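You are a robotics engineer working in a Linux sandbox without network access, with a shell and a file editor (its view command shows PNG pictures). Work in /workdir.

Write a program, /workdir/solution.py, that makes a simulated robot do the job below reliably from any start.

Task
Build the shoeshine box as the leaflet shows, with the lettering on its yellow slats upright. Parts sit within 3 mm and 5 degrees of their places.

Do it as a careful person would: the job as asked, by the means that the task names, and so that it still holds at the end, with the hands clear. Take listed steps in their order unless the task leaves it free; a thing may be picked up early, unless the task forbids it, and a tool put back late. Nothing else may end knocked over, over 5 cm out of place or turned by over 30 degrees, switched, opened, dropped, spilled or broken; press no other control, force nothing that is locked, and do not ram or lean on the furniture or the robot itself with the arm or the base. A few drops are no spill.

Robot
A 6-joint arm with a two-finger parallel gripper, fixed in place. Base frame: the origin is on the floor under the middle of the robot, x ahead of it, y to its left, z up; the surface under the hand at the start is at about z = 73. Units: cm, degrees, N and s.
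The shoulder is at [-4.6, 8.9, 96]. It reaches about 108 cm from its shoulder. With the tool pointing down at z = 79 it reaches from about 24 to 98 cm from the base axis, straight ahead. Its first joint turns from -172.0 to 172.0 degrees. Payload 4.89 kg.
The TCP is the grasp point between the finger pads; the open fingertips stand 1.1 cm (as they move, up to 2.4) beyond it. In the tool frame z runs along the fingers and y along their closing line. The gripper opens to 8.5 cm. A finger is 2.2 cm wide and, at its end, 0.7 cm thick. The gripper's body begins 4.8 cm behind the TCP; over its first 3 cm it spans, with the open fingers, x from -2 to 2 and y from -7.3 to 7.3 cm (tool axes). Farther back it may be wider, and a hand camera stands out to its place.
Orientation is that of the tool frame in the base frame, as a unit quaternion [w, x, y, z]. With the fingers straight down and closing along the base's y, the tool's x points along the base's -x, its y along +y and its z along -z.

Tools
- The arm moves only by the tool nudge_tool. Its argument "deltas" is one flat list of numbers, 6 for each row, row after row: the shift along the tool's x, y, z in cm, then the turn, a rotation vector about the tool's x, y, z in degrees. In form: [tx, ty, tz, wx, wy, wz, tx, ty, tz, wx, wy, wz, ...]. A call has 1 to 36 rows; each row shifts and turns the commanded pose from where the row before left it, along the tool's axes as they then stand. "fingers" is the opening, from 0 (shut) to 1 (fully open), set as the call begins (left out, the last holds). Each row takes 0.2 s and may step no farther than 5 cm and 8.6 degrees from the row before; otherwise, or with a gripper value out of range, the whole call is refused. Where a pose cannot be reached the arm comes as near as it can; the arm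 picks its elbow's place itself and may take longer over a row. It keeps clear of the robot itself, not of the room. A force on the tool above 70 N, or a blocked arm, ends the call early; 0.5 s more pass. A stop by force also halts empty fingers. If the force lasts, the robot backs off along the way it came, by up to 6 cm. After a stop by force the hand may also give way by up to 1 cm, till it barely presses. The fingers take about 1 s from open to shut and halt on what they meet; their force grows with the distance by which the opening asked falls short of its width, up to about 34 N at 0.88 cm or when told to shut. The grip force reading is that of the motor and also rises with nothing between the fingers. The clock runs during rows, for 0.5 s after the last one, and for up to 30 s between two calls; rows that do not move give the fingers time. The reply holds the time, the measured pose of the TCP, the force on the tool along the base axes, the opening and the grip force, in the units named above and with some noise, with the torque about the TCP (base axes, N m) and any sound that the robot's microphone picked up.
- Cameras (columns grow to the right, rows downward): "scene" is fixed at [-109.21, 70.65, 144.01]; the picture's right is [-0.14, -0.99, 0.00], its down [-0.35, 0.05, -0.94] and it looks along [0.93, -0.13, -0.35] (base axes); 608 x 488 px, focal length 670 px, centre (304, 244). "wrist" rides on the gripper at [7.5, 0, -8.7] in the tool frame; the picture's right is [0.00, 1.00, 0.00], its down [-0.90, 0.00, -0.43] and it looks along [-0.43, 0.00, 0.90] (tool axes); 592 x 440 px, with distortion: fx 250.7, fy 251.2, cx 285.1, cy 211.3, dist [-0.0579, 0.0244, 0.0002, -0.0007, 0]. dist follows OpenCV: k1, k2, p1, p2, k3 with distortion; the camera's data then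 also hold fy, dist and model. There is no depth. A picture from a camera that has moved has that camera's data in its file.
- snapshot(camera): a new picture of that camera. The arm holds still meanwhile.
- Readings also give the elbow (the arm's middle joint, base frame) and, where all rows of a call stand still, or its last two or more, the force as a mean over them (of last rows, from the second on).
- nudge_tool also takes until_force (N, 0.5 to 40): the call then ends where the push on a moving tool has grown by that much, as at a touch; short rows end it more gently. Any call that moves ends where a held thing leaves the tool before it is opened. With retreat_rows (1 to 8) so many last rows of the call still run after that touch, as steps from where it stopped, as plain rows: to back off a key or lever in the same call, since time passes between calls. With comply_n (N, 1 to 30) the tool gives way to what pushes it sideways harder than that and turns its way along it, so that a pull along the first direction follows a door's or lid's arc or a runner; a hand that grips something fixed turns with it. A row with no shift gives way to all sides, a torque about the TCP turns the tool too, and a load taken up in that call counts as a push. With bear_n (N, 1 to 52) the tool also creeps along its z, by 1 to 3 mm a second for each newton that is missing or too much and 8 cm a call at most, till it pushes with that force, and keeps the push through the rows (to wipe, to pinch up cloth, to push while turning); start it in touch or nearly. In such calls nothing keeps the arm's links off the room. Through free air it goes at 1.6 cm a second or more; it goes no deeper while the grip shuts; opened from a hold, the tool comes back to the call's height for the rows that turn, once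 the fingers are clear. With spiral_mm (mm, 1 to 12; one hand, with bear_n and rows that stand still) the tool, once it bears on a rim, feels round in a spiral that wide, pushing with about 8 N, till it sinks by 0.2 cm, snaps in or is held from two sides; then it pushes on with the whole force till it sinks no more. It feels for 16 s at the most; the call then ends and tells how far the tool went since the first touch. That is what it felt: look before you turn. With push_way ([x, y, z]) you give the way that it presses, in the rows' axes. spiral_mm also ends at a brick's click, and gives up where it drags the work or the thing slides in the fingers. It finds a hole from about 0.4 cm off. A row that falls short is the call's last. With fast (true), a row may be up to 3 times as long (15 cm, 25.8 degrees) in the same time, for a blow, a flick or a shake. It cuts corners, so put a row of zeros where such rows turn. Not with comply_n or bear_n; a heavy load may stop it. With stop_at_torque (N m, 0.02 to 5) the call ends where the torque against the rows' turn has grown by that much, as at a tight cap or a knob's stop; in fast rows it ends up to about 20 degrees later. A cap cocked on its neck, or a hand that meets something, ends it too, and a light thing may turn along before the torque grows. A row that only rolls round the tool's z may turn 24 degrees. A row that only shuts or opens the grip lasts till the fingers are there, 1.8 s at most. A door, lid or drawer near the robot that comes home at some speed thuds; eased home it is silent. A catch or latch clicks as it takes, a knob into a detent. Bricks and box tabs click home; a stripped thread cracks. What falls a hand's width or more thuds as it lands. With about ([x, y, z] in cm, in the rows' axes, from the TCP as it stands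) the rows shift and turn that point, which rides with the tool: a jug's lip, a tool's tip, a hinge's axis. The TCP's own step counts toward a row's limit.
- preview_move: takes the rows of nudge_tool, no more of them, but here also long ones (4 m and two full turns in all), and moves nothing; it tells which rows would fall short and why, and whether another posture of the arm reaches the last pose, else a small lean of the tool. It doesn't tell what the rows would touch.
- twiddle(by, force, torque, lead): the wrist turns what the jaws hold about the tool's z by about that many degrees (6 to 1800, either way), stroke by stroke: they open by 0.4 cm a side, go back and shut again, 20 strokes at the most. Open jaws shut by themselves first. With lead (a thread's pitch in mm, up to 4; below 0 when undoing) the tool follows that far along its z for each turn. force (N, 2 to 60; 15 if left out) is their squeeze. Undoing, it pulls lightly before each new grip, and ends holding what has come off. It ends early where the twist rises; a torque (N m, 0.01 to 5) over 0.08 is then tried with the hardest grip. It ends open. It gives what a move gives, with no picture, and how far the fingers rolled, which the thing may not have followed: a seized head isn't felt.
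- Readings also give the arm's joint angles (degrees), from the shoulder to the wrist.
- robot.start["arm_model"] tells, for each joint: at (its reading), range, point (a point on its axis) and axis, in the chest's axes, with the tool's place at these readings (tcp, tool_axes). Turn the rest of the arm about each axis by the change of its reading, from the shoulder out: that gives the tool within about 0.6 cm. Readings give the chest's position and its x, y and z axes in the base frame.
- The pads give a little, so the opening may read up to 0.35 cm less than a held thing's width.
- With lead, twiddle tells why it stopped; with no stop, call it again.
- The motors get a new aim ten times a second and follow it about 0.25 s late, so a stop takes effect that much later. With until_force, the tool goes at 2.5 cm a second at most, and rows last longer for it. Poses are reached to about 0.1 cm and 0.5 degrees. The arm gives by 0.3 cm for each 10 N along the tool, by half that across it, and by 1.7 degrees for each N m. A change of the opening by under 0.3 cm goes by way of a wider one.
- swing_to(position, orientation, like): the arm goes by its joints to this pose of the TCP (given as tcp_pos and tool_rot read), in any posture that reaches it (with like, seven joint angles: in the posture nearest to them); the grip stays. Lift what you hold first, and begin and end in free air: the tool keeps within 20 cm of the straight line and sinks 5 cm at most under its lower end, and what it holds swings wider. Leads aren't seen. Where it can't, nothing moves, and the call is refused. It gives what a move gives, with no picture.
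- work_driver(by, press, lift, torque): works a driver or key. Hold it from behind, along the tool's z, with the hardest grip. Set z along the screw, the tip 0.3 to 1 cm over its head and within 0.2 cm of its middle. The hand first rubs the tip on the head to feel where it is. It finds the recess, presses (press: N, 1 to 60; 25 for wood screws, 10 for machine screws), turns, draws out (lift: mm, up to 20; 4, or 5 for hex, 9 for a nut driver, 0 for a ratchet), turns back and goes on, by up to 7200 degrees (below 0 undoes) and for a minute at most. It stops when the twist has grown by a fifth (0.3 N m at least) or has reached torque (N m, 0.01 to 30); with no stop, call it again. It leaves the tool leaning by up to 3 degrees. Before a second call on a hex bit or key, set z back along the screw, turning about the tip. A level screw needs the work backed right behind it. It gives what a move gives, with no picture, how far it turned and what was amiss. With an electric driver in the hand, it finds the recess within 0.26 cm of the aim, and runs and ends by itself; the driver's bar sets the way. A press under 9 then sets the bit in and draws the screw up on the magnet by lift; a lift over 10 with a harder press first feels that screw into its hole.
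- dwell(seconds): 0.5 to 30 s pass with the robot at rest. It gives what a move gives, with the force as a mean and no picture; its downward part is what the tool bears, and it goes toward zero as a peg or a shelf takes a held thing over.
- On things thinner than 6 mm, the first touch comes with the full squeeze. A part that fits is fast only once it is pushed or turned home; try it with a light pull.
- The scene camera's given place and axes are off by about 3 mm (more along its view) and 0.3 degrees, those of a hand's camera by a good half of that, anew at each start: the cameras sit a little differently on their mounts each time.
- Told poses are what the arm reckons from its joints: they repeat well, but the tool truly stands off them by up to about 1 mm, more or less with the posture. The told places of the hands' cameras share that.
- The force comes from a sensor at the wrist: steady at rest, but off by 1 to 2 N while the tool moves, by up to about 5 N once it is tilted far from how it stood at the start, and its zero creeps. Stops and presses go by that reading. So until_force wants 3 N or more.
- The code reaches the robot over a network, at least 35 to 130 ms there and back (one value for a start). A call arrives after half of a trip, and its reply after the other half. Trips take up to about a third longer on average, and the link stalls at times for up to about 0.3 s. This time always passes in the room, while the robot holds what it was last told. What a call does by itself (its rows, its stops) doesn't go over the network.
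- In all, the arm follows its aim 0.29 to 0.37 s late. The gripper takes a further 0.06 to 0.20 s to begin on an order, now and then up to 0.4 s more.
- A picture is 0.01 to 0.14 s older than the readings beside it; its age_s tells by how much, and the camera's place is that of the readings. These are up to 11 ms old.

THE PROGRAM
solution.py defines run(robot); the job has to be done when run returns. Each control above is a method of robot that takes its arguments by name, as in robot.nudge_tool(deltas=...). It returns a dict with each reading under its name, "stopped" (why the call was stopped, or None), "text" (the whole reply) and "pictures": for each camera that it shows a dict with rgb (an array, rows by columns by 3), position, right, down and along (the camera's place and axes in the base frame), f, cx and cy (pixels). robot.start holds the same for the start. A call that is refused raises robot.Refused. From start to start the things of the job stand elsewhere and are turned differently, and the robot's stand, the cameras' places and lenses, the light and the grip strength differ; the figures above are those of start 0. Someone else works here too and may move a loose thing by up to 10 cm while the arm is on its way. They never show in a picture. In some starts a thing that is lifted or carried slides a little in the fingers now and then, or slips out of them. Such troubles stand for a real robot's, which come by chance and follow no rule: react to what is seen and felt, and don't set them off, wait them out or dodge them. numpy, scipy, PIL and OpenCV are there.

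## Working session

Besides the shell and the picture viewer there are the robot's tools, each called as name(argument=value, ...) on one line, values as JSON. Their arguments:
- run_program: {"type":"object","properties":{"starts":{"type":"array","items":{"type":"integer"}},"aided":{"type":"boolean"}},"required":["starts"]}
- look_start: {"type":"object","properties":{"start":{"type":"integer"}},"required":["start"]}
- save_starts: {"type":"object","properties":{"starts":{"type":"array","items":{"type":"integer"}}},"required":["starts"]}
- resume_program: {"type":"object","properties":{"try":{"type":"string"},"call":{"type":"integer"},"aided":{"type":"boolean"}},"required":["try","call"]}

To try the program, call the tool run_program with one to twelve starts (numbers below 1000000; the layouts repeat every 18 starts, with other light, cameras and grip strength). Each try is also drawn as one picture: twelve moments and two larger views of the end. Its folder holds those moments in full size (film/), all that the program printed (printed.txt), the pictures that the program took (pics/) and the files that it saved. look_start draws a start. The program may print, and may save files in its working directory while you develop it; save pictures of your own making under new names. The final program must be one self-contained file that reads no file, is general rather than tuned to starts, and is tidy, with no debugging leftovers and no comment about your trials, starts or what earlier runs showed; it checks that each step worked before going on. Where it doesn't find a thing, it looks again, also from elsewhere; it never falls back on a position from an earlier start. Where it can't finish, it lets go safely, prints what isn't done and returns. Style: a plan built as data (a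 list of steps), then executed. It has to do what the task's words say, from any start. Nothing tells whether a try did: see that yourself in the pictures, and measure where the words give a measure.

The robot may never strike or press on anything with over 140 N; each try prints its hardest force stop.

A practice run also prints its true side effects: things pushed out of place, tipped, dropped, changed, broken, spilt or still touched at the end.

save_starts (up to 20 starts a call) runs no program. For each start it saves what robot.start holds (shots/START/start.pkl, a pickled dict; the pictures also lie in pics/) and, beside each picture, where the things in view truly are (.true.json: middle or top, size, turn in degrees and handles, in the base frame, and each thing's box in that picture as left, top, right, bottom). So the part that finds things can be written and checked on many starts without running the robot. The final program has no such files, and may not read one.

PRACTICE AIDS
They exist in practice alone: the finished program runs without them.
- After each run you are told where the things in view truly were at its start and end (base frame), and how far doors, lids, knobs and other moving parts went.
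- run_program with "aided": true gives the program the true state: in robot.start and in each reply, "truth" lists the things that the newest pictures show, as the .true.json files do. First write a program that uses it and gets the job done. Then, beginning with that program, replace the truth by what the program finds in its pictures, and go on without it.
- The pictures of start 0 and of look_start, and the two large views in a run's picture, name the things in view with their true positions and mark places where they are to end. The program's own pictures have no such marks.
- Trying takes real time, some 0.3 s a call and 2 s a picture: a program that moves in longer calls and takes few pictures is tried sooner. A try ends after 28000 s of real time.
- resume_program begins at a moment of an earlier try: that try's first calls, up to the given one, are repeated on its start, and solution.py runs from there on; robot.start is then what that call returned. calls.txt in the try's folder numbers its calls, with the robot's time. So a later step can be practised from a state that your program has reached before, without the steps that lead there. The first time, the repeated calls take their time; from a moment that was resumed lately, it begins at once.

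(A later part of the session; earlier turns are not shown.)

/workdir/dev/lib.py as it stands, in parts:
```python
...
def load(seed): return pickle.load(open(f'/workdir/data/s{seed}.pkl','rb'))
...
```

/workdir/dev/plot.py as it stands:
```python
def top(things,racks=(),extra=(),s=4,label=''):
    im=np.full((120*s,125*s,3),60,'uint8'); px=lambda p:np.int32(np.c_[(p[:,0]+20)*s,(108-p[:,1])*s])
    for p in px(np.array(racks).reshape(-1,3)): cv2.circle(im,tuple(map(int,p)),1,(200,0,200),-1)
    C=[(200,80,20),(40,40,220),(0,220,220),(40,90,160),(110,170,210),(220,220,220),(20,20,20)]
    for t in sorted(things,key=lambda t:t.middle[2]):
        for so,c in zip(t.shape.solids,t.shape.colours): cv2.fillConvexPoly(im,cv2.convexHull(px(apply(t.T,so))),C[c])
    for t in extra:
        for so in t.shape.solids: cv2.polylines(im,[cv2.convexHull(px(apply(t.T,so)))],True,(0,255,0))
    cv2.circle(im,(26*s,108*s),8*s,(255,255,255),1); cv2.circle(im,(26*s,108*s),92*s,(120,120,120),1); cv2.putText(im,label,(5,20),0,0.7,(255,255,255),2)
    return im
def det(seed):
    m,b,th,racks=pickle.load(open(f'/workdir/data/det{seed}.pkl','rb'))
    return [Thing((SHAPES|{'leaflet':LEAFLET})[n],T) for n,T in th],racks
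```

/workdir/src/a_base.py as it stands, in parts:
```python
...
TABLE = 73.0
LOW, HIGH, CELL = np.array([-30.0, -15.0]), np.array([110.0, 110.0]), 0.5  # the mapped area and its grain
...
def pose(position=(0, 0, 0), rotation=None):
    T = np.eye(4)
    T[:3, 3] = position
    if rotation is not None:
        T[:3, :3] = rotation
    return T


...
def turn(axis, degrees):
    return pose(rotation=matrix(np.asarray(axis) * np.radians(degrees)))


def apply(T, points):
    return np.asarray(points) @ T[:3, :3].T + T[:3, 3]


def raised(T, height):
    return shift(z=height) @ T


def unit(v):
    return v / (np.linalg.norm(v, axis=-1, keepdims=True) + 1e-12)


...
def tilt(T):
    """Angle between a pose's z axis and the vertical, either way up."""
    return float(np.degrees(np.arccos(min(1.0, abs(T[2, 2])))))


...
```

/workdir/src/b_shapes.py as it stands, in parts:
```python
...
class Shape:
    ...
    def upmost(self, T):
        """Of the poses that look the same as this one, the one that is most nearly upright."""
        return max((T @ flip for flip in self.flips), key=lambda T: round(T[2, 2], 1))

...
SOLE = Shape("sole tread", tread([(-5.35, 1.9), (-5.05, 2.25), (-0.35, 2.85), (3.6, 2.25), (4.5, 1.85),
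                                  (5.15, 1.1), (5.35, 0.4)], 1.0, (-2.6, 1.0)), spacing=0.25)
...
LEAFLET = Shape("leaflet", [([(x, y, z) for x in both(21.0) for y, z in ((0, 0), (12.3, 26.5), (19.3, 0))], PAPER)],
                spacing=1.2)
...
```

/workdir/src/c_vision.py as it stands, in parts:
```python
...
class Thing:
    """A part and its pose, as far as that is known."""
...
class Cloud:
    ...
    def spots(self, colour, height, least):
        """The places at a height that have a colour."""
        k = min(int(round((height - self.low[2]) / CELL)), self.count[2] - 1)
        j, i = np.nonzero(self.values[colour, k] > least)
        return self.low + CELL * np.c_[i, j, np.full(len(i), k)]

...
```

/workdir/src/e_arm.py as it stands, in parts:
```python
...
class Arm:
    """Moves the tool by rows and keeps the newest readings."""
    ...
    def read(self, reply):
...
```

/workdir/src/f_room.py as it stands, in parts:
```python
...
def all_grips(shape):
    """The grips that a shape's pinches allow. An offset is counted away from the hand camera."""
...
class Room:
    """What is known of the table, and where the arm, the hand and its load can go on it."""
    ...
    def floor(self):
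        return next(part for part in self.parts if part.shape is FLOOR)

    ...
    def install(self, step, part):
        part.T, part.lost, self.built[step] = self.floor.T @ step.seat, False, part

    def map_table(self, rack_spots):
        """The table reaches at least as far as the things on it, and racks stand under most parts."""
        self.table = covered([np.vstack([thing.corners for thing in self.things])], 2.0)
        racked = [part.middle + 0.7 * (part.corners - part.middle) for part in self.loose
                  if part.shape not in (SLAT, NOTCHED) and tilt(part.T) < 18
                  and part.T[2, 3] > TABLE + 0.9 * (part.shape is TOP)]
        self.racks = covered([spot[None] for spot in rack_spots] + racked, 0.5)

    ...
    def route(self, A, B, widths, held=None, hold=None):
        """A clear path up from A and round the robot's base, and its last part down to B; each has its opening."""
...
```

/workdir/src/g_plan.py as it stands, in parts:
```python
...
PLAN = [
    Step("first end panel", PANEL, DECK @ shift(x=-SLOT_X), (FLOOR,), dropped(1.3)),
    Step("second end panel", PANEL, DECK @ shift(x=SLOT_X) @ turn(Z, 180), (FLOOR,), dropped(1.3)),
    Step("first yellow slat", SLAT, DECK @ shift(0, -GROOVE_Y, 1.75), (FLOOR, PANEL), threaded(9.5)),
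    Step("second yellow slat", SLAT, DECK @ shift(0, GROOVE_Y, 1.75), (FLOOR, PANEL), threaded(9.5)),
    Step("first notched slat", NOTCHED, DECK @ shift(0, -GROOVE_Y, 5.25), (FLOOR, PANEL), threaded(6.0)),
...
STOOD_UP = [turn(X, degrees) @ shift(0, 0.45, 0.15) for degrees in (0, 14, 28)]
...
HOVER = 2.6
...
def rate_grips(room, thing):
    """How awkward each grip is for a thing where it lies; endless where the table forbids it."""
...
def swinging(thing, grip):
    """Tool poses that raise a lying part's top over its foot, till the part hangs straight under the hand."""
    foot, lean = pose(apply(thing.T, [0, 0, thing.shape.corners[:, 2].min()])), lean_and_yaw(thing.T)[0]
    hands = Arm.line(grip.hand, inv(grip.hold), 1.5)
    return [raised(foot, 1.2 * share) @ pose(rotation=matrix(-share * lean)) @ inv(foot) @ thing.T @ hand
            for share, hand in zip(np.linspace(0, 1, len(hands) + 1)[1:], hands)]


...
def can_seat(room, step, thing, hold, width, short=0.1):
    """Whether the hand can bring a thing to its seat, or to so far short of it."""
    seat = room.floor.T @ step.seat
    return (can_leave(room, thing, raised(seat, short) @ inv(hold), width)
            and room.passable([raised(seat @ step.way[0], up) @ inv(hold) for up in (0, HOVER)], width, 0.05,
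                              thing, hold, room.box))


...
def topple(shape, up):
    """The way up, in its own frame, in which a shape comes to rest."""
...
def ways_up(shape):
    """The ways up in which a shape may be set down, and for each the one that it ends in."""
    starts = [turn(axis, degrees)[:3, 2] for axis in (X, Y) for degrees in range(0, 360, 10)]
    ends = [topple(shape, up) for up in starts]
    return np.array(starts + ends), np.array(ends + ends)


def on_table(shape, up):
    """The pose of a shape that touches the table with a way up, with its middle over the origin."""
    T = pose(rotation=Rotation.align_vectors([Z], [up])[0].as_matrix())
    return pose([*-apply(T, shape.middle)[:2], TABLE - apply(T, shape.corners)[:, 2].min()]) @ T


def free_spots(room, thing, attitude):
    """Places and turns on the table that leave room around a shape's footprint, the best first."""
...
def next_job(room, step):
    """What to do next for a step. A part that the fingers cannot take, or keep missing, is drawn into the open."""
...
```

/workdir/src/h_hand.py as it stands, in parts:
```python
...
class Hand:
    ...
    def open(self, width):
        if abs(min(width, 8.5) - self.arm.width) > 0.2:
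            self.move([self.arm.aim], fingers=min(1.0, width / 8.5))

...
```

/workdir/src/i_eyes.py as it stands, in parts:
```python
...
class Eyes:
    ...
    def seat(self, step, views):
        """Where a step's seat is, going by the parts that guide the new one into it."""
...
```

```bash
cd /workdir && cat src/j_work.py; cat dev/t5.py dev/t7.py dev/drop.py dev/debug.py
```

```text
# ---------------------------------------------------------------- the work

class Workshop:
    """Carries out the steps of the plan, and puts right what goes wrong."""

    def __init__(self, robot):
        self.arm = Arm(robot)
        self.room = Room(self.arm)
        self.hand = Hand(self.arm, self.room)
        self.eyes = Eyes(robot, self.hand)
        self.origin = None

    def approach(self, thing, grip):
        """Brings the open fingers to just before a thing, looking at it twice on the way."""
        room, hand, eyes = self.room, self.hand, self.eyes
        tool = thing.T @ grip.hand
        perches = [tool @ shift(z=-11), room.over(tool @ shift(z=-5), tool[2, 3] + 10), tool @ shift(z=-5)]
        perch, opening = next(((T, opening) for opening in (8.5, grip.opening) for T in perches
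                               if room.passable([T], opening, 0.5)), (perches[-1], grip.opening))
        hand.travel(perch, opening)
        views = [eyes.look()]
        eyes.confirm(thing, views)
        check_way_round(thing, views, room.things)
        distance, angle = gap(tool, thing.T @ grip.hand)
        if not eyes.check_loose(views, thing.middle, 8.0) or distance > 0.4 or angle > 10:
            raise Trouble(f"things have shifted about the {thing.shape.name}")
        hand.open(grip.opening)
        hand.go(thing.T @ grip.hand @ shift(z=-5))
        eyes.confirm(thing, [eyes.look()], 0.08)

    def pick(self, thing, grip):
        arm, hand = self.arm, self.hand
        self.approach(thing, grip)
        tool = thing.T @ grip.hand
        tool = raised(tool, max(0.0, TABLE + 0.1 - fingertips(tool[None], [grip])[..., 2].min()))
        if not (hand.creep(tool @ shift(z=-0.9)) and hand.creep(tool, 0.2, 4.0)):
            hand.go(arm.aim @ shift(z=-0.1))
        try:
            if -(inv(tool) @ arm.tool)[2, 3] > min(0.6 * grip.bite, grip.bite - 0.22):
                raise Trouble(f"the fingers met something beside the {thing.shape.name}")
            hand.close_on(thing, grip)
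        except Trouble:
            self.room.bumps += [*apply(arm.tool, block([0], both(grip.opening / 2 + 0.3), [fingertip(grip.opening)]))]
            thing.misses += 1
            raise
        self.origin, bite, thing.misses = thing.T, hand.grip.bite, 0
        if grip.swings:
            if not hand.move(swinging(thing, grip)):
                raise Trouble(f"the {thing.shape.name} does not swing up")
            hand.move([arm.aim] * 5, fingers=0.0)
        hand.go(next(T for T in (raised(arm.aim, up) for up in (6, 4.5, 3.5, 0)) if arm.solve(T) is not None), 1.0)
        self.eyes.check_load(self.eyes.look_twice())
        if hand.grip.bite < 0.5 * bite - 0.1:
            raise Trouble(f"the {thing.shape.name} slid in the fingers")

    def lower(self, goal, beyond=0.3):
        """Brings the held part down to a pose, till it touches."""
        hand, thing = self.hand, self.hand.held
        tool = goal @ inv(hand.grip.hold)
        if not 0 < (self.arm.aim - tool)[2, 3] < 7 or gap(tool, raised(self.arm.aim, (tool - self.arm.aim)[2, 3]))[0] > 1:
            hand.travel(raised(tool, 3.5))
            self.eyes.check_load(self.eyes.look_twice())
            tool = goal @ inv(hand.grip.hold)
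        tool = raised(tool, max(0.0, TABLE + 0.1 - fingertips(tool[None], [hand.grip])[..., 2].min()))
        if not self.room.hand_fits(tool, hand.grip.width + 0.6, 0.0, [thing]) or self.room.posture(tool, [thing]) is None:
            raise Trouble(f"the hand has no room to set the {thing.shape.name} down")
        above = pose([*tool[:2, 3], self.arm.aim[2, 3]], tool[:3, :3])
        if not (hand.align(above, apply(hand.grip.hold, thing.shape.middle))
                and hand.creep(raised(self.arm.aim, (tool - above)[2, 3] + 0.7))
                and hand.creep(raised(self.arm.aim, -0.7 - beyond), 0.1, 3.0)):
            hand.go(raised(self.arm.aim, 0.05))

    def set_down(self, goal, rest=None):
        """Lets go of the held part at a pose, and checks whether it rests where it is meant to."""
        thing = self.hand.held
        self.lower(goal)
        self.hand.release()
        thing.T, thing.moves = goal if rest is None else rest, thing.moves + 1
        try:
            self.eyes.confirm(thing, [self.eyes.look()], 0.25)
        except Trouble:
            thing.doubts = 0

    def park(self, goal):
        """Puts the held part on the free table, in the way that suits how it is held by now."""
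        better = parking(self.room, self.hand.held, self.hand.grip)
        self.set_down(goal if better is None else better)

    def hang_up(self, goal, rest):
        """Lays the held divider on the notched slats, where it comes to hang upright."""
        self.hover(goal, 3.5)
        self.set_down(self.room.floor.T @ goal, self.room.floor.T @ rest)

    def drag(self, thing, start, way):
        """Rests the shut fingers lightly on a lying thing and draws it along the table."""
        arm, hand = self.arm, self.hand
        hand.travel(raised(start, 5.0), 0.0)
        self.eyes.confirm(thing, [self.eyes.look()])
        if not (hand.creep(raised(start, 0.7)) and hand.creep(raised(start, -1.5), 0.1, 3.0)):
            hand.go(raised(arm.aim, -0.12))
            hand.creep(pose(way) @ arm.aim, 0.5, 15.0)
        hand.back_off()
        thing.T, thing.lost, thing.misses = pose(way) @ thing.T, True, 0

    def stand_up(self, goal, ledge):
        """Leans the held slat on a ledge and pushes its foot in, till it stands upright."""
        room, hand, eyes, slat = self.room, self.hand, self.eyes, self.hand.held
        self.hover(goal, 3.0)
        self.lower(room.floor.T @ goal, 0.0)
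        hand.release(0.7)
        slat.T = room.floor.T @ ledge @ LEANED[0]
        hand.travel(room.floor.T @ ledge @ PUSH[0], PUSH_OPENING)
        views = [eyes.look()]
        eyes.check_box(views)
        best_fit(slat, views, room.things, [room.floor.T @ ledge @ T for T in LEANED], certainty(0.4, 3.0))
        eyes.confirm(slat, views)
        before, behind, pushed = (room.floor.T @ ledge @ T for T in PUSH)
        if not hand.creep(behind, force=4.0):
            room.racks |= covered([apply(behind, block(both(1.1), both(4.0), [0]))])
            raise Trouble("the fingers met something beside the floor board")
        hand.creep(pushed, 0.15, 5.0)
        hand.go(self.arm.aim @ shift(x=1.0, z=-0.2), 0.3)
        hand.go(before)
        views = [eyes.look()]
        best_fit(slat, views, room.things, [room.floor.T @ ledge @ T for T in STOOD_UP], certainty(0.25, 3.0), 0.0)
        eyes.confirm(slat, views)

    def hover(self, goal, height):
        """Holds the part above a pose on the box, and measures both; gives the views."""
        room, hand, eyes = self.room, self.hand, self.eyes
        for _ in range(3):
            tool = raised(room.floor.T @ goal, height) @ inv(hand.grip.hold)
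            hand.travel(tool)
            views = eyes.look_twice()
            eyes.check_load(views)
            if not eyes.check_box(views):
                eyes.search(FLOOR)
            elif gap(tool, raised(room.floor.T @ goal, height) @ inv(hand.grip.hold))[0] < 1.5:
                return views
        raise Trouble("the box and the part do not keep still")

    def insert(self, step):
        """Brings the held part into its seat and lets go of it."""
        arm, room, hand, eyes, part = self.arm, self.room, self.hand, self.eyes, self.hand.held
        for offset in OFFSETS:
            flip = next((flip for flip in part.shape.flips
                         if can_seat(room, step, part, hand.grip.hold @ flip, hand.grip.width - 0.2, 0.55)), None)
            if flip is None:
                raise Trouble(f"the {part.shape.name} cannot reach its seat as it is held")
            hand.grip.hold, self.origin = hand.grip.hold @ flip, self.origin @ flip
            views = self.hover(step.seat @ step.way[0], HOVER)
            seat = eyes.seat(step, views[:1]) @ shift(*offset)
            entry, *way, goal = (seat @ T @ inv(hand.grip.hold) for T in step.way + [np.eye(4)])
            if hand.align(entry, apply(hand.grip.hold, [0, 0, part.shape.corners[:, 2].min()])):
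                fix = arm.aim @ inv(entry)
                if all(hand.creep(fix @ T, 0.25, 12.0) for T in way):
                    hand.press(goal)
                    hand.go(raised(arm.aim, 0.3))
                    eyes.check_load(eyes.look_twice())
                    if np.abs(apply(part.T - seat, part.shape.corners)[:, 2]).max() < 0.55:
                        break
            hand.go(raised(arm.aim, max(0.0, (entry - arm.aim)[2, 3]) + 1.0), 0.5)
        else:
            raise Trouble(f"the {part.shape.name} does not go into its seat")
        hand.release()
        part.T = seat
        views = eyes.look_twice()
        eyes.check_box(views)
        if not (eyes.sits(step, part, views) or eyes.sits(step, part, eyes.circle(part.middle, 9.0, 25.0))):
            part.lost = True
            raise Trouble(f"the {part.shape.name} does not sit in its place")
        room.install(step, part)

    def do(self, job):
        try:
            if job.grip:
                self.pick(job.thing, job.grip)
            getattr(self, job.action)(*job.given)
        except Trouble:
            if not job.thing.lost:
                self.room.failed.append(job.grip)
            raise

    def let_go(self):
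        """Frees the hand: a held part goes back, or to the free table, or else straight down."""
        arm, room, hand, part = self.arm, self.room, self.hand, self.hand.held
        if not part:
            hand.back_off()
        for choose in (lambda: self.origin, lambda: parking(room, part, hand.grip)):
            try:
                if hand.held and (goal := choose()) is not None:
                    self.set_down(goal)
            except Trouble as trouble:
                note(trouble)
        if hand.held:
            hand.creep(raised(arm.aim, TABLE - part.corners[:, 2].min() - 0.3), 0.3, 4.0)
            part.lost = True
            hand.release()

    def carry_out(self, step):
        """Works till a step is done; tells whether it is."""
        troubles, scene = 0, None
        for _ in range(24):
            if step in self.room.built or troubles > 9:
                break
            try:
                if scene is not None:
                    self.let_go()
                self.eyes.search(step.shape, scene)
                scene = None
                seated = [part for part in self.room.loose if in_seat(self.room, step, part)]
                if seated:
                    self.room.install(step, seated[0])
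                else:
                    self.do(next_job(self.room, step))
            except Exception as trouble:
                note(f"{step.name}: {trouble}")
                troubles, scene = troubles + 1, self.arm.tool[:3, 3]
        return step in self.room.built

    def inspect(self):
        """Looks at the box from all sides; parts that are not in their places count as loose again."""
        room, eyes = self.room, self.eyes
        views = eyes.circle(room.floor.middle, 13.0, 25.0) + [eyes.look("scene")]
        if not eyes.check_box(views):
            eyes.search(FLOOR)
            return False
        for step, part in list(room.built.items()):
            if eyes.sits(step, part, views):
                room.install(step, part)
            else:
                note(f"{step.name}: it is not in its place")
                part.lost = True
                del room.built[step]
        return len(room.built) == len(PLAN)

    def withdraw(self):
        try:
            if self.hand.held or self.arm.tool[2, 3] < TABLE + 20:
                self.let_go()
            self.hand.travel(self.room.over(self.arm.home, TABLE + 32))
        except Exception as trouble:
            note(trouble)


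def run(robot):
    shop = Workshop(robot)
    try:
        shop.eyes.survey()
        for _ in range(3):
            if not all(shop.carry_out(step) for step in PLAN) or shop.inspect():
                break
    except Exception as trouble:
        note(trouble)
    shop.withdraw()
    undone = [step.name for step in PLAN if step not in shop.room.built]
    note("Not done: " + ", ".join(undone) if undone else "The shoeshine box is built.")
exec(open('/workdir/dev/lib.py').read()); exec(open('/workdir/dev/plot.py').read())
class R: pass
def mkroom(seed):
    r=R(); r.start=pickle.load(open(f'/workdir/shots/{seed%18}/start.pkl','rb'))
    room=Room(Arm(r)); things,racks=det(seed)
    room.parts=[t for t in things if t.shape is not LEAFLET]; room.leaflet=[t for t in things if t.shape is LEAFLET][0]
    for t in room.parts: t.T=max((t.T@f for f in t.shape.flips),key=lambda T:round(T[2,2],1))
    room.map_table(racks); return room
def gs(room,job):
    g=job.grip; return f"{rate_grips(room,job.thing)[all_grips(job.thing.shape).index(g)]:.1f}"
def play(room,steps,out,extra):
    for step in steps:
        for k in range(7):
            try: job=next_job(room,step)
            except Trouble as e: out.append(f'FAIL {step.name}'); return
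            th=job.thing; tool=th.T@job.grip.hand; c=gs(room,job)
            if job.step:
                hold=next(job.grip.hold@f for f in step.shape.flips if can_seat(room,step,th,job.grip.hold@f,job.grip.width))
                goal=raised(room.floor.T@step.seat@step.way[0],HOVER)@inv(hold)
            else: goal=raised(job.goal,3)@inv(job.grip.hold)
            try: room.route(raised(tool,3.5),goal,[job.grip.width]*2,th,job.grip.hold)
            except Trouble: out.append('NOROUTE')
            if job.step:
                room.install(step,th); out.append(c); break
            th.moves+=1
            if job.ledge is not None: th.T=job.ledge@STOOD_UP; out.append(f'[lean {th.shape.name} {c} at {apply(inv(room.floor.T),job.ledge[:3,3]).round()[:2]}]')
            else: th.T=job.goal; out.append(f'[park {th.shape.name} {c} tilt {tilt(th.T):.0f}]')
            extra.append(Thing(th.shape,th.T))
        else: out.append('LOOP'); return
if __name__=='__main__':
  for seed in map(int,sys.argv[1:]):
    room=mkroom(seed); t0=time.time(); out=[]; extra=[]; first=[Thing(t.shape,t.T) for t in room.things]
    play(room,PLAN,out,extra)
    print(seed,f'{time.time()-t0:.0f}s',*out,flush=True)
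    j,i=np.nonzero(room.racks|(~room.table&ndimage.binary_dilation(room.table)))
    cv2.imwrite(f'/workdir/v/p{seed}.png',top(first,np.c_[LOW+CELL*np.c_[i,j],0*i],extra,label=str(seed)))
__name__='x'
exec(open('/workdir/dev/t5.py').read())
def play2(room,step):
    out=[]
    for k in range(7):
        try: job=next_job(room,step)
        except Trouble as e: out.append('FAIL'); break
        th=job.thing; c=gs(room,job)
        if job.step: out.append(c); break
        th.moves+=1
        if job.ledge is not None: th.T=job.ledge@STOOD_UP@(np.eye(4) if job.goal[2,2]>0 else turn(X,180)); out.append(f'[lean {th.shape.name[:5]} {c} up {th.T[2,2]:.0f}]')
        else:
            up=topple(th.shape,job.goal[2,:3]); R=Rotation.align_vectors([Z],[job.goal[:3,:3]@up])[0].as_matrix()
            m=apply(job.goal,th.shape.middle); T=pose(m,R)@pose(-m)@job.goal; th.T=th.shape.upmost(raised(T,TABLE-apply(T,th.shape.corners)[:,2].min()))
            out.append(f'[park {th.shape.name[:5]} {c} w{job.grip.width} {np.degrees(np.arccos(job.goal[2,2])):.0f}>{np.degrees(np.arccos(th.T[2,2])):.0f}]')
    else: out.append('LOOP')
    return out
seed=int(sys.argv[1]); rng=np.random.default_rng(seed)
for idx in map(int,sys.argv[2:]):
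    step=PLAN[idx]; sh=step.shape
    ends=np.unique(ways_up(sh)[1].round(1)+0.0,axis=0); seen=[]
    for up in ends:
        up=topple(sh,unit(up))
        if any(np.linalg.norm(up-f[:3,:3]@o)<0.25 for o in seen for f in sh.flips+[np.diag([1,-1,1,1])]): continue
        seen.append(up)
        room=mkroom(seed)
        for s in PLAN[:idx]: room.install(s,next(p for p in room.loose if p.shape is s.shape))
        th=next(p for p in room.loose if p.shape is sh)
        for p in room.loose:
            if p.shape is sh and p is not th: p.lost=True
        att=on_table(sh,up); spots=free_spots(room,th,att); th.T=spots[rng.integers(min(len(spots),60))]@att; th.T=sh.upmost(th.T)
        t0=time.time(); print(sh.name,up.round(2),*play2(room,step),f'{time.time()-t0:.0f}s',flush=True)


# practice harness: lets chosen parts fall while they are carried, with no box built
class _Done(BaseException):
    pass


def _run(robot):
    shop = Workshop(robot)
    shop.eyes.survey()
    room, hand, arm = shop.room, shop.hand, shop.arm
    rng = np.random.default_rng(int(abs(robot.start["tcp_pos"][0] + room.floor.T[0, 3]) * 1e4))
    _state["talk"] = False
    dropped = set()

    def insert(self, step):
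        part = hand.held
        if step in dropped:
            raise _Done
        dropped.add(step)
        hold = hand.grip.hold
        for _ in range(30):
            target = part.T @ np.eye(4)
            share = rng.uniform(0.0, 0.6)
            spot = part.middle + share * (room.floor.middle - part.middle)
            tool = pose([*spot[:2], TABLE + rng.uniform(14, 24)]) @ turn(Z, rng.uniform(-30, 30)) @ turn(rng.normal(size=3) * 0.6, 6) @ pose(-part.middle) @ arm.tool
            if room.passable([tool], arm.width, 1.0, part, hold):
                break
        hand.travel(tool)
        trace("DROP", part.shape.name, part.middle.round(1))
        arm.follow([arm.aim], fingers=min(1, (arm.width + 0.5) / 8.5))
        arm.follow([arm.aim], fingers=0.0)
        hand.move([arm.aim] * 3)

    Workshop.insert = insert
    globals()["next_job"] = lambda room, step, inner=next_job: _only(inner, room, step)
    for index in _DROPS:
        step, first = PLAN[index], _state["calls"]
        try:
            shop.carry_out(step)
            print(step.name, "FAILED", _state["calls"] - first)
            shop.let_go()
        except _Done:
            print(step.name, "ok", _state["calls"] - first)
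            shop.let_go()


def _only(inner, room, step):
    keep = PLAN[:]
    PLAN[:] = [step]
    try:
        return inner(room, step)
    finally:
        PLAN[:] = keep


_DROPS = (11, 10, 9, 4)


# ================= development hooks
import pickle, time, traceback, sys
np.set_printoptions(precision=2, suppress=True, linewidth=200)
_log, _moves = open("log.txt", "w"), open("moves.txt", "w")
_state = dict(calls=0, last={}, shots=[], t0=time.process_time(), shop=None)


def trace(*words):
    print(f"[{_state['calls']}]", *words, file=_log, flush=True)


def note(*words):
    trace("NOTE", *words)
    if sys.exc_info()[0] not in (None, Trouble):
        trace(traceback.format_exc())
    if _state.get("talk", True):
        print(*words, flush=True)


_KEYS = {"stopped", "text", "time", "tcp_pos", "tool_rot", "force", "mean force", "ft_torque", "gripper_width", "gripper_force", "joint angles", "elbow",
         "joints allow a turn about the tool's z of", "chest position", "chest axes", "truth", "pictures", "taken"}


class Spy:
    def __init__(self, robot):
        self._r = robot
        self.start, self.Refused = robot.start, robot.Refused

    def __getattr__(self, name):
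        def call(**k):
            reply = getattr(self._r, name)(**k)
            _state["calls"] += 1
            if "tcp_pos" in reply:
                w, x, y, z = reply["tool_rot"]
                _state["tool"] = pose(reply["tcp_pos"], Rotation.from_quat([x, y, z, w]).as_matrix())
                print(_state["calls"], reply["time"], len(k.get("deltas", [])) // 6, {a: round(b, 2) for a, b in k.items() if a != "deltas"}, reply["tcp_pos"], reply.get("mean force", reply["force"]),
                      reply["ft_torque"], reply["gripper_width"], (reply["stopped"] or "")[:45], file=_moves, flush=True)
            extra = {key: v for key, v in reply.items() if key not in _KEYS and name != "preview_move" and not key.startswith("stopped")}
            if extra or reply.get("stopped"):
                trace("STOP", extra or "", (reply.get("stopped") or "")[:50], reply.get("tcp_pos"), reply.get("force"))
            for t in reply.get("truth") or []:
                if t["name"] in ("leaflet", "white tray"):
                    continue
                known = _state["last"].setdefault(t["name"], [])
                entry = (t["centre"], t["yaw"], t["tilt"])
                if not any(np.abs(np.subtract(e[0], entry[0])).max() < 0.25 and abs(e[2] - entry[2]) < 2.5 and abs(wrap(e[1] - entry[1])) < 2.5 for e in known):
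                    shop = _state["shop"]
                    if shop.room.table.any():
                        mine = [th for th in shop.room.things if th.shape.name == t["name"]]
                        poses = [Thing(th.shape, _state['tool'] @ shop.hand.grip.hold) if th is shop.hand.held else th for th in mine]
                        d = min((np.subtract(t["centre"], th.middle) for th in poses), key=np.linalg.norm, default=np.ones(3) * 99)
                        if np.linalg.norm(d) > 0.25 and np.abs(d - _state.get("d", 0)).max() > 0.25:
                            trace("TRUTH", t["name"], *entry, "off", d.round(2))
                        _state["d"] = d
                    known.append(entry)
            return reply
        return call


def _wrap(owner, name, before=None, after=None):
    inner = getattr(owner, name) if not isinstance(owner, dict) else owner[name]

    def outer(*a, **k):
        memo = before(*a, **k) if before else None
        result = None
        try:
            result = inner(*a, **k)
            return result
        finally:
            if after:
                after(memo, result, *a, **k)
    owner.__setitem__(name, outer) if isinstance(owner, dict) else setattr(owner, name, outer)


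def _delta(A, B, shape):
    return (apply(B, shape.middle) - apply(A, shape.middle)).round(2), np.degrees(rotvec(B @ inv(A))).round(1)


def _q(thing, views):
    return [(round(float(q), 2), n) for q, n in (agreement(thing, [v], _state["shop"].room.things) for v in views)]


def _save(memo, view, eyes, camera="wrist"):
    _state["shots"].append(dict(call=_state["calls"], camera=camera, told=view.told, f=view.f, centre=view.centre, tool=view.tool, width=view.width,
                                jpg=cv2.imencode(".jpg", np.uint8(view.image.clip(0, 255)), [cv2.IMWRITE_JPEG_QUALITY, 96])[1], clear=np.packbits(view.clear),
                                mount=view.device.mount.copy(), balance=view.device.balance.copy(),
                                things=[(t.shape.name, t.T.copy(), t is eyes.hand.held) for t in eyes.room.things]))
    _state.setdefault("states", {})[_state["calls"]] = _dump()


def _dump():
    shop = _state["shop"]
    room, hand = shop.room, shop.hand
    return dict(parts=[(p.shape.name, p.T, p.lost, p.moves, p.doubts) for p in room.parts], leaflet=room.leaflet.T, bumps=list(room.bumps),
                built={s.name: room.parts.index(p) for s, p in room.built.items()}, aim=shop.arm.aim, origin=shop.origin,
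                held=hand.held and (room.parts.index(hand.held), dict(vars(hand.grip))))


def _job(memo, job, room, step):
    if job:
        trace(step.name, "JOB", job.action, job.thing.shape.name, job.thing.middle.round(1), "tilt", round(tilt(job.thing.T)),
              *(("cost", round(job.grip.cost, 1), "w", job.grip.width, round(job.grip.opening, 1), "slant", round(slant(job.thing.T @ job.grip.hand))) if job.grip else (job.given[2],)), f"{time.process_time() - memo:.0f}s")


_wrap(Workshop, "__init__", after=lambda m, r, shop, robot: _state.update(shop=shop))
_wrap(Eyes, "look", after=_save)
_wrap(globals(), "next_job", lambda *a: time.process_time(), _job)
_wrap(Eyes, "confirm", lambda e, th, *a: th.T, lambda T, r, e, th, views, *a: trace("  confirm", th.shape.name, _q(th, views), *_delta(T, th.T, th.shape)))
_wrap(Eyes, "check_load", lambda e, v: e.hand.grip.hold, lambda H, r, e, views: trace("  load", _q(e.hand.held, views), *_delta(H, e.hand.grip.hold, e.hand.held.shape), "bite", round(e.hand.grip.bite, 2)))
_wrap(Eyes, "fit_box", after=lambda m, r, e, *a, **k: r and ((r[0] or 0) < 0.5 or gap(r[1], e.room.floor.T)[0] > 0.12) and trace("  box", r[0] and round(r[0], 2), *_delta(e.room.floor.T, r[1], FLOOR)))
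_wrap(Eyes, "sits", after=lambda m, r, e, step, part, views: trace("  sits", step.name, r, _q(part, views), *_delta(e.room.floor.T @ step.seat, part.T, part.shape)))
_wrap(Eyes, "check_loose", lambda e, *a: [(p, p.T) for p in e.room.loose],
      lambda m, r, e, views, *a: [trace("  loose", p.shape.name, p.lost, _q(p, views), *_delta(T, p.T, p.shape)) for p, T in m if p.lost or p.T is not T])
_wrap(Eyes, "recognise", lambda e, *a: [p for p in e.room.parts if p.lost],
      lambda m, r, e, shape, att, cloud, views, least: [trace("  found", p.shape.name, p.middle.round(1), round(heading(p.T[:3, 0])), "up", p.T[2, :3].round(2), round(agreement(p, views, e.room.things)[0], 2))
                                                        for p in m if not p.lost and e.room.table.any()])
_wrap(Eyes, "survey", after=lambda m, r, e: trace("survey", len(e.room.things), [(c.mount[:3, 3].round(2), np.degrees(rotvec(c.mount)).round(2)) for c in e.cameras.values()]))
_wrap(Hand, "press", after=lambda m, r, hand, goal: trace("  press", round(hand.arm.tool[2, 3] - goal[2, 3], 2), hand.arm.force, hand.arm.torque))
_wrap(Hand, "close_on", after=lambda m, r, hand, th, grip: trace("  closed", hand.arm.width, hand.arm.force, (inv(th.T @ grip.hand) @ hand.arm.tool)[:3, 3].round(2)))
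for _name in ("set_down", "stand_up", "let_go", "inspect"):
    _wrap(Workshop, _name, lambda *a, _name=_name: trace(" ", _name))
_run = run


def run(robot):
    try:
        _run(Spy(robot))
    except Exception:
        note(traceback.format_exc()[-900:])
    trace("cpu", round(time.process_time() - _state["t0"]), "pictures", len(_state["shots"]))
    pickle.dump(_state["shots"], open("shots.pkl", "wb"))
    room = _state["shop"].room
    pickle.dump((_state["states"], room.table, room.racks, {k: (c.mount, c.balance) for k, c in _state["shop"].eyes.cameras.items()}), open("states.pkl", "wb"))
```

```bash
cd /workdir && cat dev/build.sh dev/lib.py && cat > dev/t5.py <<'EOF'
exec(open('/workdir/dev/lib.py').read()); exec(open('/workdir/dev/plot.py').read())
class R: pass
def mkroom(seed):
    r=R(); r.start=pickle.load(open(f'/workdir/shots/{seed%18}/start.pkl','rb'))
    room=Room(Arm(r)); things,racks=det(seed)
    room.parts=[t for t in things if t.shape is not LEAFLET]; room.leaflet=[t for t in things if t.shape is LEAFLET][0]
    for t in room.parts: t.T=max((t.T@f for f in t.shape.flips),key=lambda T:round(T[2,2],1))
    room.map_table(racks); return room
def gs(room,job):
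    g=job.grip
    return f"{rate_grips(room,job.thing)[all_grips(job.thing.shape).index(g)]:.1f}" if g else '-'
def settle(th,goal):
    up=topple(th.shape,goal[2,:3]); R=Rotation.align_vectors([Z],[goal[:3,:3]@up])[0].as_matrix()
    m=apply(goal,th.shape.middle); T=pose(m,R)@pose(-m)@goal
    return th.shape.upmost(raised(T,TABLE-apply(T,th.shape.corners)[:,2].min()))
def play(room,steps,out,extra):
    for step in steps:
        for k in range(7):
            try: job=next_job(room,step)
            except Trouble as e: out.append(f'FAIL {step.name}'); return
            th=job.thing; c=gs(room,job); F=room.floor.T
            if job.grip:
                tool=th.T@job.grip.hand
                if job.grip.swings: tool=swinging(th,job.grip)[-1]
                if job.action=='insert':
                    hold=next(job.grip.hold@f for f in step.shape.flips if can_seat(room,step,th,job.grip.hold@f,job.grip.width))
                    goal=raised(F@step.seat@step.way[0],HOVER)@inv(hold)
                else: goal=raised(job.given[0] if job.action=='park' else F@job.given[0],3)@inv(job.grip.hold)
                try: room.route(raised(tool,3.5),goal,[job.grip.width]*2,th,job.grip.hold)
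                except Trouble: out.append('NOROUTE')
            if job.action=='insert':
                room.install(step,th); out.append(c+(f'(b{job.grip.bite:.1f})' if job.grip.bite<1.2 and th.shape not in (SOLE,) else '')+'S'*job.grip.swings); break
            th.moves+=1
            if job.action=='stand_up':
                th.T=F@job.given[1]@STOOD_UP[0]@(np.eye(4) if job.given[0][2,2]>0 else turn(X,180)); out.append(f'[lean {th.shape.name[:7]} {c} at {job.given[1][:2,3].round()} up {th.T[2,2]:.0f}]')
            elif job.action=='hang_up': th.T=F@job.given[1]; out.append(f'[hang {c} {job.given[1][:2,3].round(1)} slope {tilt(job.given[0]):.0f}]')
            elif job.action=='drag': th.T=pose(job.given[2])@th.T; out.append(f'[drag {th.shape.name[:7]} {job.given[2].round(1)}]')
            else:
                th.T=settle(th,job.given[0]); out.append(f'[park {th.shape.name[:7]} {c} w{job.grip.width} {np.degrees(np.arccos(job.given[0][2,2].clip(-1,1))):.0f}>{np.degrees(np.arccos(th.T[2,2].clip(-1,1))):.0f}]')
            extra.append(Thing(th.shape,th.T))
        else: out.append('LOOP'); return
if __name__=='__main__':
  for seed in map(int,sys.argv[1:]):
    room=mkroom(seed); t0=time.time(); out=[]; extra=[]; first=[Thing(t.shape,t.T) for t in room.things]
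    play(room,PLAN,out,extra)
    print(seed,f'{time.time()-t0:.0f}s',*out,flush=True)
    j,i=np.nonzero(room.racks|(~room.table&ndimage.binary_dilation(room.table)))
    cv2.imwrite(f'/workdir/v/p{seed}.png',top(first,np.c_[LOW+CELL*np.c_[i,j],0*i],extra,label=str(seed)))
EOF
cat > dev/t7.py <<'EOF'
__name__='x'
exec(open('/workdir/dev/t5.py').read())
seed=int(sys.argv[1]); rng=np.random.default_rng(seed); ALL=PLAN[:]
for idx in map(int,sys.argv[2:]):
    PLAN[:]=ALL; step=PLAN[idx]; sh=step.shape
    ends=np.unique(ways_up(sh)[1].round(1)+0.0,axis=0); seen=[]
    for up in ends:
        up=topple(sh,unit(up))
        if any(np.linalg.norm(up-f[:3,:3]@o)<0.25 for o in seen for f in sh.flips+[np.diag([1,-1,1,1])]): continue
        seen.append(up)
        room=mkroom(seed)
        for s in PLAN[:idx]: room.install(s,next(p for p in room.loose if p.shape is s.shape))
        th=next(p for p in room.loose if p.shape is sh)
        for p in room.loose:
            if p.shape is sh and p is not th: p.lost=True
        att=on_table(sh,up); spots=free_spots(room,th,att); th.T=spots[rng.integers(min(len(spots),60))]@att; th.T=sh.upmost(th.T)
        t0=time.time(); out=[]; play(room,[step],out,[]); print(seed,step.name,up.round(2),*out,f'{time.time()-t0:.0f}s',flush=True)
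EOF
(timeout 560 python dev/t5.py 4 18 19 20 21 23 24 25 26 > /tmp/a.txt 2>&1 &) ; timeout 560 python dev/t5.py 27 28 29 30 31 32 33 34 35 > /tmp/b.txt 2>&1; sleep 10; cat /tmp/a.txt /tmp/b.txt
```

```text
cd /workdir; cat src/*.py dev/debug.py "$@" > solution.py; python3 -c "
import ast;ast.parse(open('solution.py').read())"
import glob,sys,pickle,json,time,os
os.environ.setdefault('OPENBLAS_NUM_THREADS','1')
for _f in sorted(glob.glob('/workdir/src/*.py')): exec(compile(open(_f).read(),_f,'exec'))
cv2.setNumThreads(1)
sys.path.insert(0,'/workdir/dev'); from mont import mont
np.set_printoptions(precision=3,suppress=True,linewidth=170)
SHAPES={s.name:s for s in (FLOOR,PANEL,SLAT,NOTCHED,DIVIDER,TOP,SOLE,HEEL)}
SEEDS=[4]+[s for s in range(18,36) if s!=22]
def load(seed): return pickle.load(open(f'/workdir/data/s{seed}.pkl','rb'))
def truths(S):
    out=[]
    for s in S:
        for t in s['truth'] or []:
            if not any(o['name']==t['name'] and np.linalg.norm(np.subtract(o['centre'],t['centre']))<1 for o in out): out.append(t)
    return out
def draw(view,things,scale=2,col=(0,255,0)):
    im=cv2.resize(np.clip(view.image[:,:,::-1],0,255).astype('uint8'),None,fx=scale,fy=scale,interpolation=cv2.INTER_CUBIC)
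    things=[t for t in things if t.T is not None]
    for th in things:
        e=visible_edges(view,th,[o for o in things if o is not th])
        uv,_=view.project(apply(th.T,th.shape.edge[e[0]]))
        for (u,v),s in zip(uv,e[1]): cv2.circle(im,(int(((u+.5)*scale-.5)*16),int(((v+.5)*scale-.5)*16)),10,col if s else (255,0,255),-1,cv2.LINE_AA,4)
    return im
4 11s 0.0 0.0 0.0 0.0 0.0 1.6 2.3 2.3 0.0 0.3 0.1 1.4
18 9s [lean yellow  1.8 at [13.  0.] up 1] [park yellow  0.8 w0.8 0>0] 0.0 0.0 0.0 0.0 0.0 0.0 2.3 2.3 0.0 0.0 0.1 0.2
19 7s 0.0 0.0 0.0 0.0 0.0 0.0 2.3 2.3 0.0 1.6 2.5 0.2
20 7s 0.0 0.0 0.6 0.0 0.0 0.0 2.3 2.3 0.0 2.8 0.1 0.1
21 17s [park sole tr 7.7 w5.7 10>0] 0.0 0.0 0.0 0.0 0.0 0.0 2.3 2.3 0.1 3.2 4.3(b1.2) 0.0
23 11s [park sole tr 6.8 w5.7 20>0] 0.0 0.0 0.0 5.2(b0.8) 0.0 0.8 2.3 2.3 0.0 1.7 2.5 1.4
24 8s [lean yellow  1.8 at [-0. -8.] up 1] 0.0 0.0 0.8 0.1 2.0 0.0 2.3 2.3 0.0 1.4 0.1 0.1
25 9s [lean notched 9.6 at [-6. -8.] up 1] 0.0 0.0 1.2 0.0 2.8 0.0 2.3 2.3 0.0 0.3 0.4 0.8
26 10s [lean yellow  0.0 at [0. 8.] up 1] 0.0 0.0 0.8 5.8(b0.8) 0.0 0.8 2.3 2.3 0.0 0.8 1.7 0.1
27 13s [lean yellow  1.6 at [ 0. -8.] up 1] 0.0 0.0 0.8 0.0 0.0 0.0 2.3 2.3 0.0 3.2(b0.8) 4.1 0.1
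28 7s 0.0 0.0 0.0 0.0 0.0 0.0 2.3 2.4 0.0 0.0 0.1 0.0
29 7s 0.0 0.0 0.0 0.1 0.0 0.0 2.3 2.3 0.0 0.0 0.1 0.0
30 9s [lean notched 2.1 at [0. 8.] up 1] 0.0 0.0 0.0 0.0 2.8 0.0 2.3 2.3 0.0 0.8 2.1 0.2
31 7s 0.0 0.0 0.6 0.0 0.0 0.0 2.3 2.3 0.0 1.9(b0.8) 0.1 0.0
32 8s 0.0 0.0 0.1 0.0 0.0 0.0 2.3 2.3 0.0 2.3(b0.8) 0.1 0.1
33 13s [lean notched 3.4 at [0. 8.] up 1] 0.0 0.0 0.0 0.0 2.8 0.0 2.3 2.3 0.0 1.6 3.2 0.1
34 8s 0.0 0.0 0.8 2.0 0.0 0.0 2.3 2.3 0.0 1.6 0.1 0.1
35 9s 0.0 0.0 0.1 0.0 0.0 0.0 2.3 2.3 0.0 0.3 0.5 1.6
```

```bash
cd /workdir && (timeout 560 python dev/t7.py 4 0 1 6 7 8 9 > /tmp/a.txt 2>&1 &) ; timeout 560 python dev/t7.py 27 0 1 2 4 6 7 8 9 10 11 > /tmp/b.txt 2>&1; sleep 5; cat /tmp/a.txt /tmp/b.txt
```

```text
4 first end panel [-1.  0.  0.] 0.0(b1.1)S 4s
4 first end panel [ 0. -1.  0.] [drag end pan [-0.9  4.9  0. ]] [drag end pan [0.5 3.  0. ]] [drag end pan [-0.5  3.   0. ]] [drag end pan [ 0.5 -3.   0. ]] [drag end pan [-0.5  3.   0. ]] [drag end pan [ 0.5 -3.   0. ]] [drag end pan [-0.5  3.   0. ]] LOOP 4s
4 first end panel [ 0.   -0.79 -0.61] [drag end pan [-2.3  1.9  0. ]] [drag end pan [-2.3  1.9  0. ]] [drag end pan [ 2.3 -1.9  0. ]] [drag end pan [-2.3  1.9  0. ]] [drag end pan [ 2.3 -1.9  0. ]] [drag end pan [-2.3  1.9  0. ]] [drag end pan [ 2.3 -1.9  0. ]] LOOP 4s
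4 first end panel [ 0.  0. -1.] FAIL first end panel 1s
4 first end panel [0. 0. 1.] 0.0 1s
4 first end panel [1. 0. 0.] [drag end pan [-2.8  1.   0. ]] [drag end pan [ 2.8 -1.   0. ]] [drag end pan [-2.8  1.   0. ]] [drag end pan [ 2.8 -1.   0. ]] [drag end pan [-2.8  1.   0. ]] [drag end pan [ 2.8 -1.   0. ]] [drag end pan [-2.8  1.   0. ]] LOOP 4s
4 second end panel [-1.  0.  0.] 0.0(b1.1)S 1s
4 second end panel [ 0. -1.  0.] [drag end pan [-1.5 -2.6  0. ]] [drag end pan [0.5 3.  0. ]] [drag end pan [-0.5 -3.   0. ]] [drag end pan [0.5 3.  0. ]] [drag end pan [-0.5 -3.   0. ]] [drag end pan [0.5 3.  0. ]] [drag end pan [-0.5 -3.   0. ]] LOOP 6s
4 second end panel [ 0.   -0.79 -0.61] [drag end pan [-4.7  1.7  0. ]] [drag end pan [ 2.8 -1.   0. ]] [drag end pan [-2.8  1.   0. ]] [drag end pan [ 2.8 -1.   0. ]] [drag end pan [-2.8  1.   0. ]] [drag end pan [ 2.8 -1.   0. ]] [drag end pan [-2.8  1.   0. ]] LOOP 6s
4 second end panel [ 0.  0. -1.] FAIL second end panel 1s
4 second end panel [0. 0. 1.] 0.0 1s
4 second end panel [1. 0. 0.] 0.8(b1.0)S 1s
4 first divider [-1.  0.  0.] [hang 1.6 [2.3 0. ] slope 65] 2.3 1s
4 first divider [-0.01 -0.97  0.26] 5.3 0s
4 first divider [ 0.  0. -1.] [park divider 3.6 w0.6 110>75] 5.3 5s
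4 first divider [0. 0. 1.] 2.3 1s
4 second divider [-1.  0.  0.] [hang 1.6 [2.3 0. ] slope 65] 2.3 1s
4 second divider [-0.01 -0.97  0.26] 5.3 0s
4 second divider [ 0.  0. -1.] [park divider 3.6 w0.6 110>75] 5.3 4s
4 second divider [0. 0. 1.] 2.3 1s
4 third divider [-1.  0.  0.] [hang 1.6 [2.3 0. ] slope 65] 0.8 0s
4 third divider [-0.01 -0.97  0.26] 5.9 0s
4 third divider [ 0.  0. -1.] [park divider 3.6 w0.6 110>75] 5.0 3s
4 third divider [0. 0. 1.] 0.0 0s
4 top board [-1.  0.  0.] [drag top boa [-0.5 -3.   0. ]] [drag top boa [2.3 1.9 0. ]] [drag top boa [-0.5 -3.   0. ]] [drag top boa [0.5 3.  0. ]] [drag top boa [-0.5 -3.   0. ]] [drag top boa [0.5 3.  0. ]] [drag top boa [-0.5 -3.   0. ]] LOOP 4s
27 first end panel [-1.  0.  0.] [lean yellow  1.6 at [14.  0.] up 1] 2.4(b1.1)S 6s
27 first end panel [ 0. -1.  0.] [lean yellow  1.7 at [ 0. -8.] up 1] [drag end pan [-0.5 -3.   0. ]] [drag end pan [3. 0. 0.]] [drag end pan [-0.5 -3.   0. ]] [drag end pan [2.8 1.  0. ]] [drag end pan [-0.5  3.   0. ]] [drag end pan [-0.5 -3.   0. ]] LOOP 5s
27 first end panel [ 0.   -0.79 -0.61] [lean yellow  1.6 at [14.  0.] up 1] [drag end pan [3. 0. 0.]] [drag end pan [0.5 3.  0. ]] [drag end pan [-0.5 -3.   0. ]] [drag end pan [0.5 3.  0. ]] [drag end pan [-0.5 -3.   0. ]] [drag end pan [0.5 3.  0. ]] LOOP 5s
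27 first end panel [ 0.  0. -1.] [lean yellow  1.6 at [14.  0.] up 1] FAIL first end panel 1s
27 first end panel [0. 0. 1.] [lean yellow  1.6 at [14.  0.] up 1] 0.0 1s
27 first end panel [1. 0. 0.] [lean yellow  1.6 at [14.  0.] up 1] 0.8(b1.0)S 1s
27 second end panel [-1.  0.  0.] [lean yellow  1.6 at [14.  0.] up 1] [park yellow  0.8 w0.8 0>0] 0.0(b1.1)S 3s
27 second end panel [ 0. -1.  0.] [lean yellow  1.6 at [14.  0.] up 1] [park yellow  0.8 w0.8 0>0] [drag end pan [2.3 1.9 0. ]] [drag end pan [-0.5  3.   0. ]] [drag end pan [-0.5 -3.   0. ]] [drag end pan [0.5 3.  0. ]] [drag end pan [-0.5 -3.   0. ]] LOOP 7s
27 second end panel [ 0.   -0.79 -0.61] [lean yellow  1.6 at [14.  0.] up 1] [park yellow  0.8 w0.8 0>0] [drag end pan [-0.5 -3.   0. ]] [drag end pan [0.5 3.  0. ]] [drag end pan [-0.5 -3.   0. ]] [drag end pan [0.5 3.  0. ]] [drag end pan [-0.5 -3.   0. ]] LOOP 6s
27 second end panel [ 0.  0. -1.] [lean yellow  1.6 at [14.  0.] up 1] [park yellow  0.8 w0.8 0>0] FAIL second end panel 3s
27 second end panel [0. 0. 1.] [lean yellow  1.6 at [14.  0.] up 1] [park yellow  0.8 w0.8 0>0] 0.0 3s
27 second end panel [1. 0. 0.] [lean yellow  1.6 at [14.  0.] up 1] [park yellow  0.8 w0.8 0>0] 0.8(b1.0)S 3s
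27 first yellow slat [-1.  0.  0.] [drag yellow  [3. 0. 0.]] [drag yellow  [-0.5 -3.   0. ]] [drag yellow  [3. 0. 0.]] [drag yellow  [-0.5 -3.   0. ]] [drag yellow  [3. 0. 0.]] [drag yellow  [-0.5 -3.   0. ]] [drag yellow  [3. 0. 0.]] LOOP 10s
27 first yellow slat [ 0. -1.  0.] [lean yellow  0.0 at [ 0. -8.] up 1] 0.8 1s
```

```bash
cd /workdir; cat /tmp/a.txt | tail -3; cat > /tmp/x.py <<'EOF'
import faulthandler; faulthandler.dump_traceback_later(50,exit=True)
import sys; sys.argv=['x','27','2']
exec(open('/workdir/dev/t7.py').read())
EOF
python /tmp/x.py 2>&1 | cut -c1-220 | tail -20
```

```text
4 third divider [ 0.  0. -1.] [park divider 3.6 w0.6 110>75] 5.0 3s
4 third divider [0. 0. 1.] 0.0 0s
4 top board [-1.  0.  0.] [drag top boa [-0.5 -3.   0. ]] [drag top boa [2.3 1.9 0. ]] [drag top boa [-0.5 -3.   0. ]] [drag top boa [0.5 3.  0. ]] [drag top boa [-0.5 -3.   0. ]] [drag top boa [0.5 3.  0. ]] [drag top boa [-0.5 -3.   0. ]] LOOP 4s
27 first yellow slat [-1.  0.  0.] [drag yellow  [3. 0. 0.]] [drag yellow  [3. 0. 0.]] [drag yellow  [3. 0. 0.]] [drag yellow  [-0.5 -3.   0. ]] [drag yellow  [3. 0. 0.]] [drag yellow  [-0.5 -3.   0. ]] [drag yellow  [3.
27 first yellow slat [ 0. -1.  0.] [lean yellow  0.0 at [ 0. -8.] up 1] 0.8 1s
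Timeout (0:00:50)!
Thread 0x00007f1bac352780 (most recent call first):
  File "/workdir/src/e_arm.py", line 47 in chain
  File "/workdir/src/e_arm.py", line 57 in solve
  File "/workdir/src/f_room.py", line 206 in posture
  File "/workdir/src/g_plan.py", line 109 in <genexpr>
  File "/workdir/src/g_plan.py", line 109 in can_take
  File "/workdir/src/g_plan.py", line 133 in usable_grips
  File "/workdir/src/g_plan.py", line 258 in <genexpr>
  File "/workdir/src/g_plan.py", line 257 in parking
  File "/workdir/src/g_plan.py", line 268 in setting_down
  File "/workdir/src/g_plan.py", line 275 in improvement
  File "/workdir/src/g_plan.py", line 315 in remedy
  File "/workdir/src/g_plan.py", line 331 in foresight
  File "/workdir/src/g_plan.py", line 338 in next_job
  File "<string>", line 19 in play
  File "<string>", line 17 in <module>
  File "/tmp/x.py", line 3 in <module>
```

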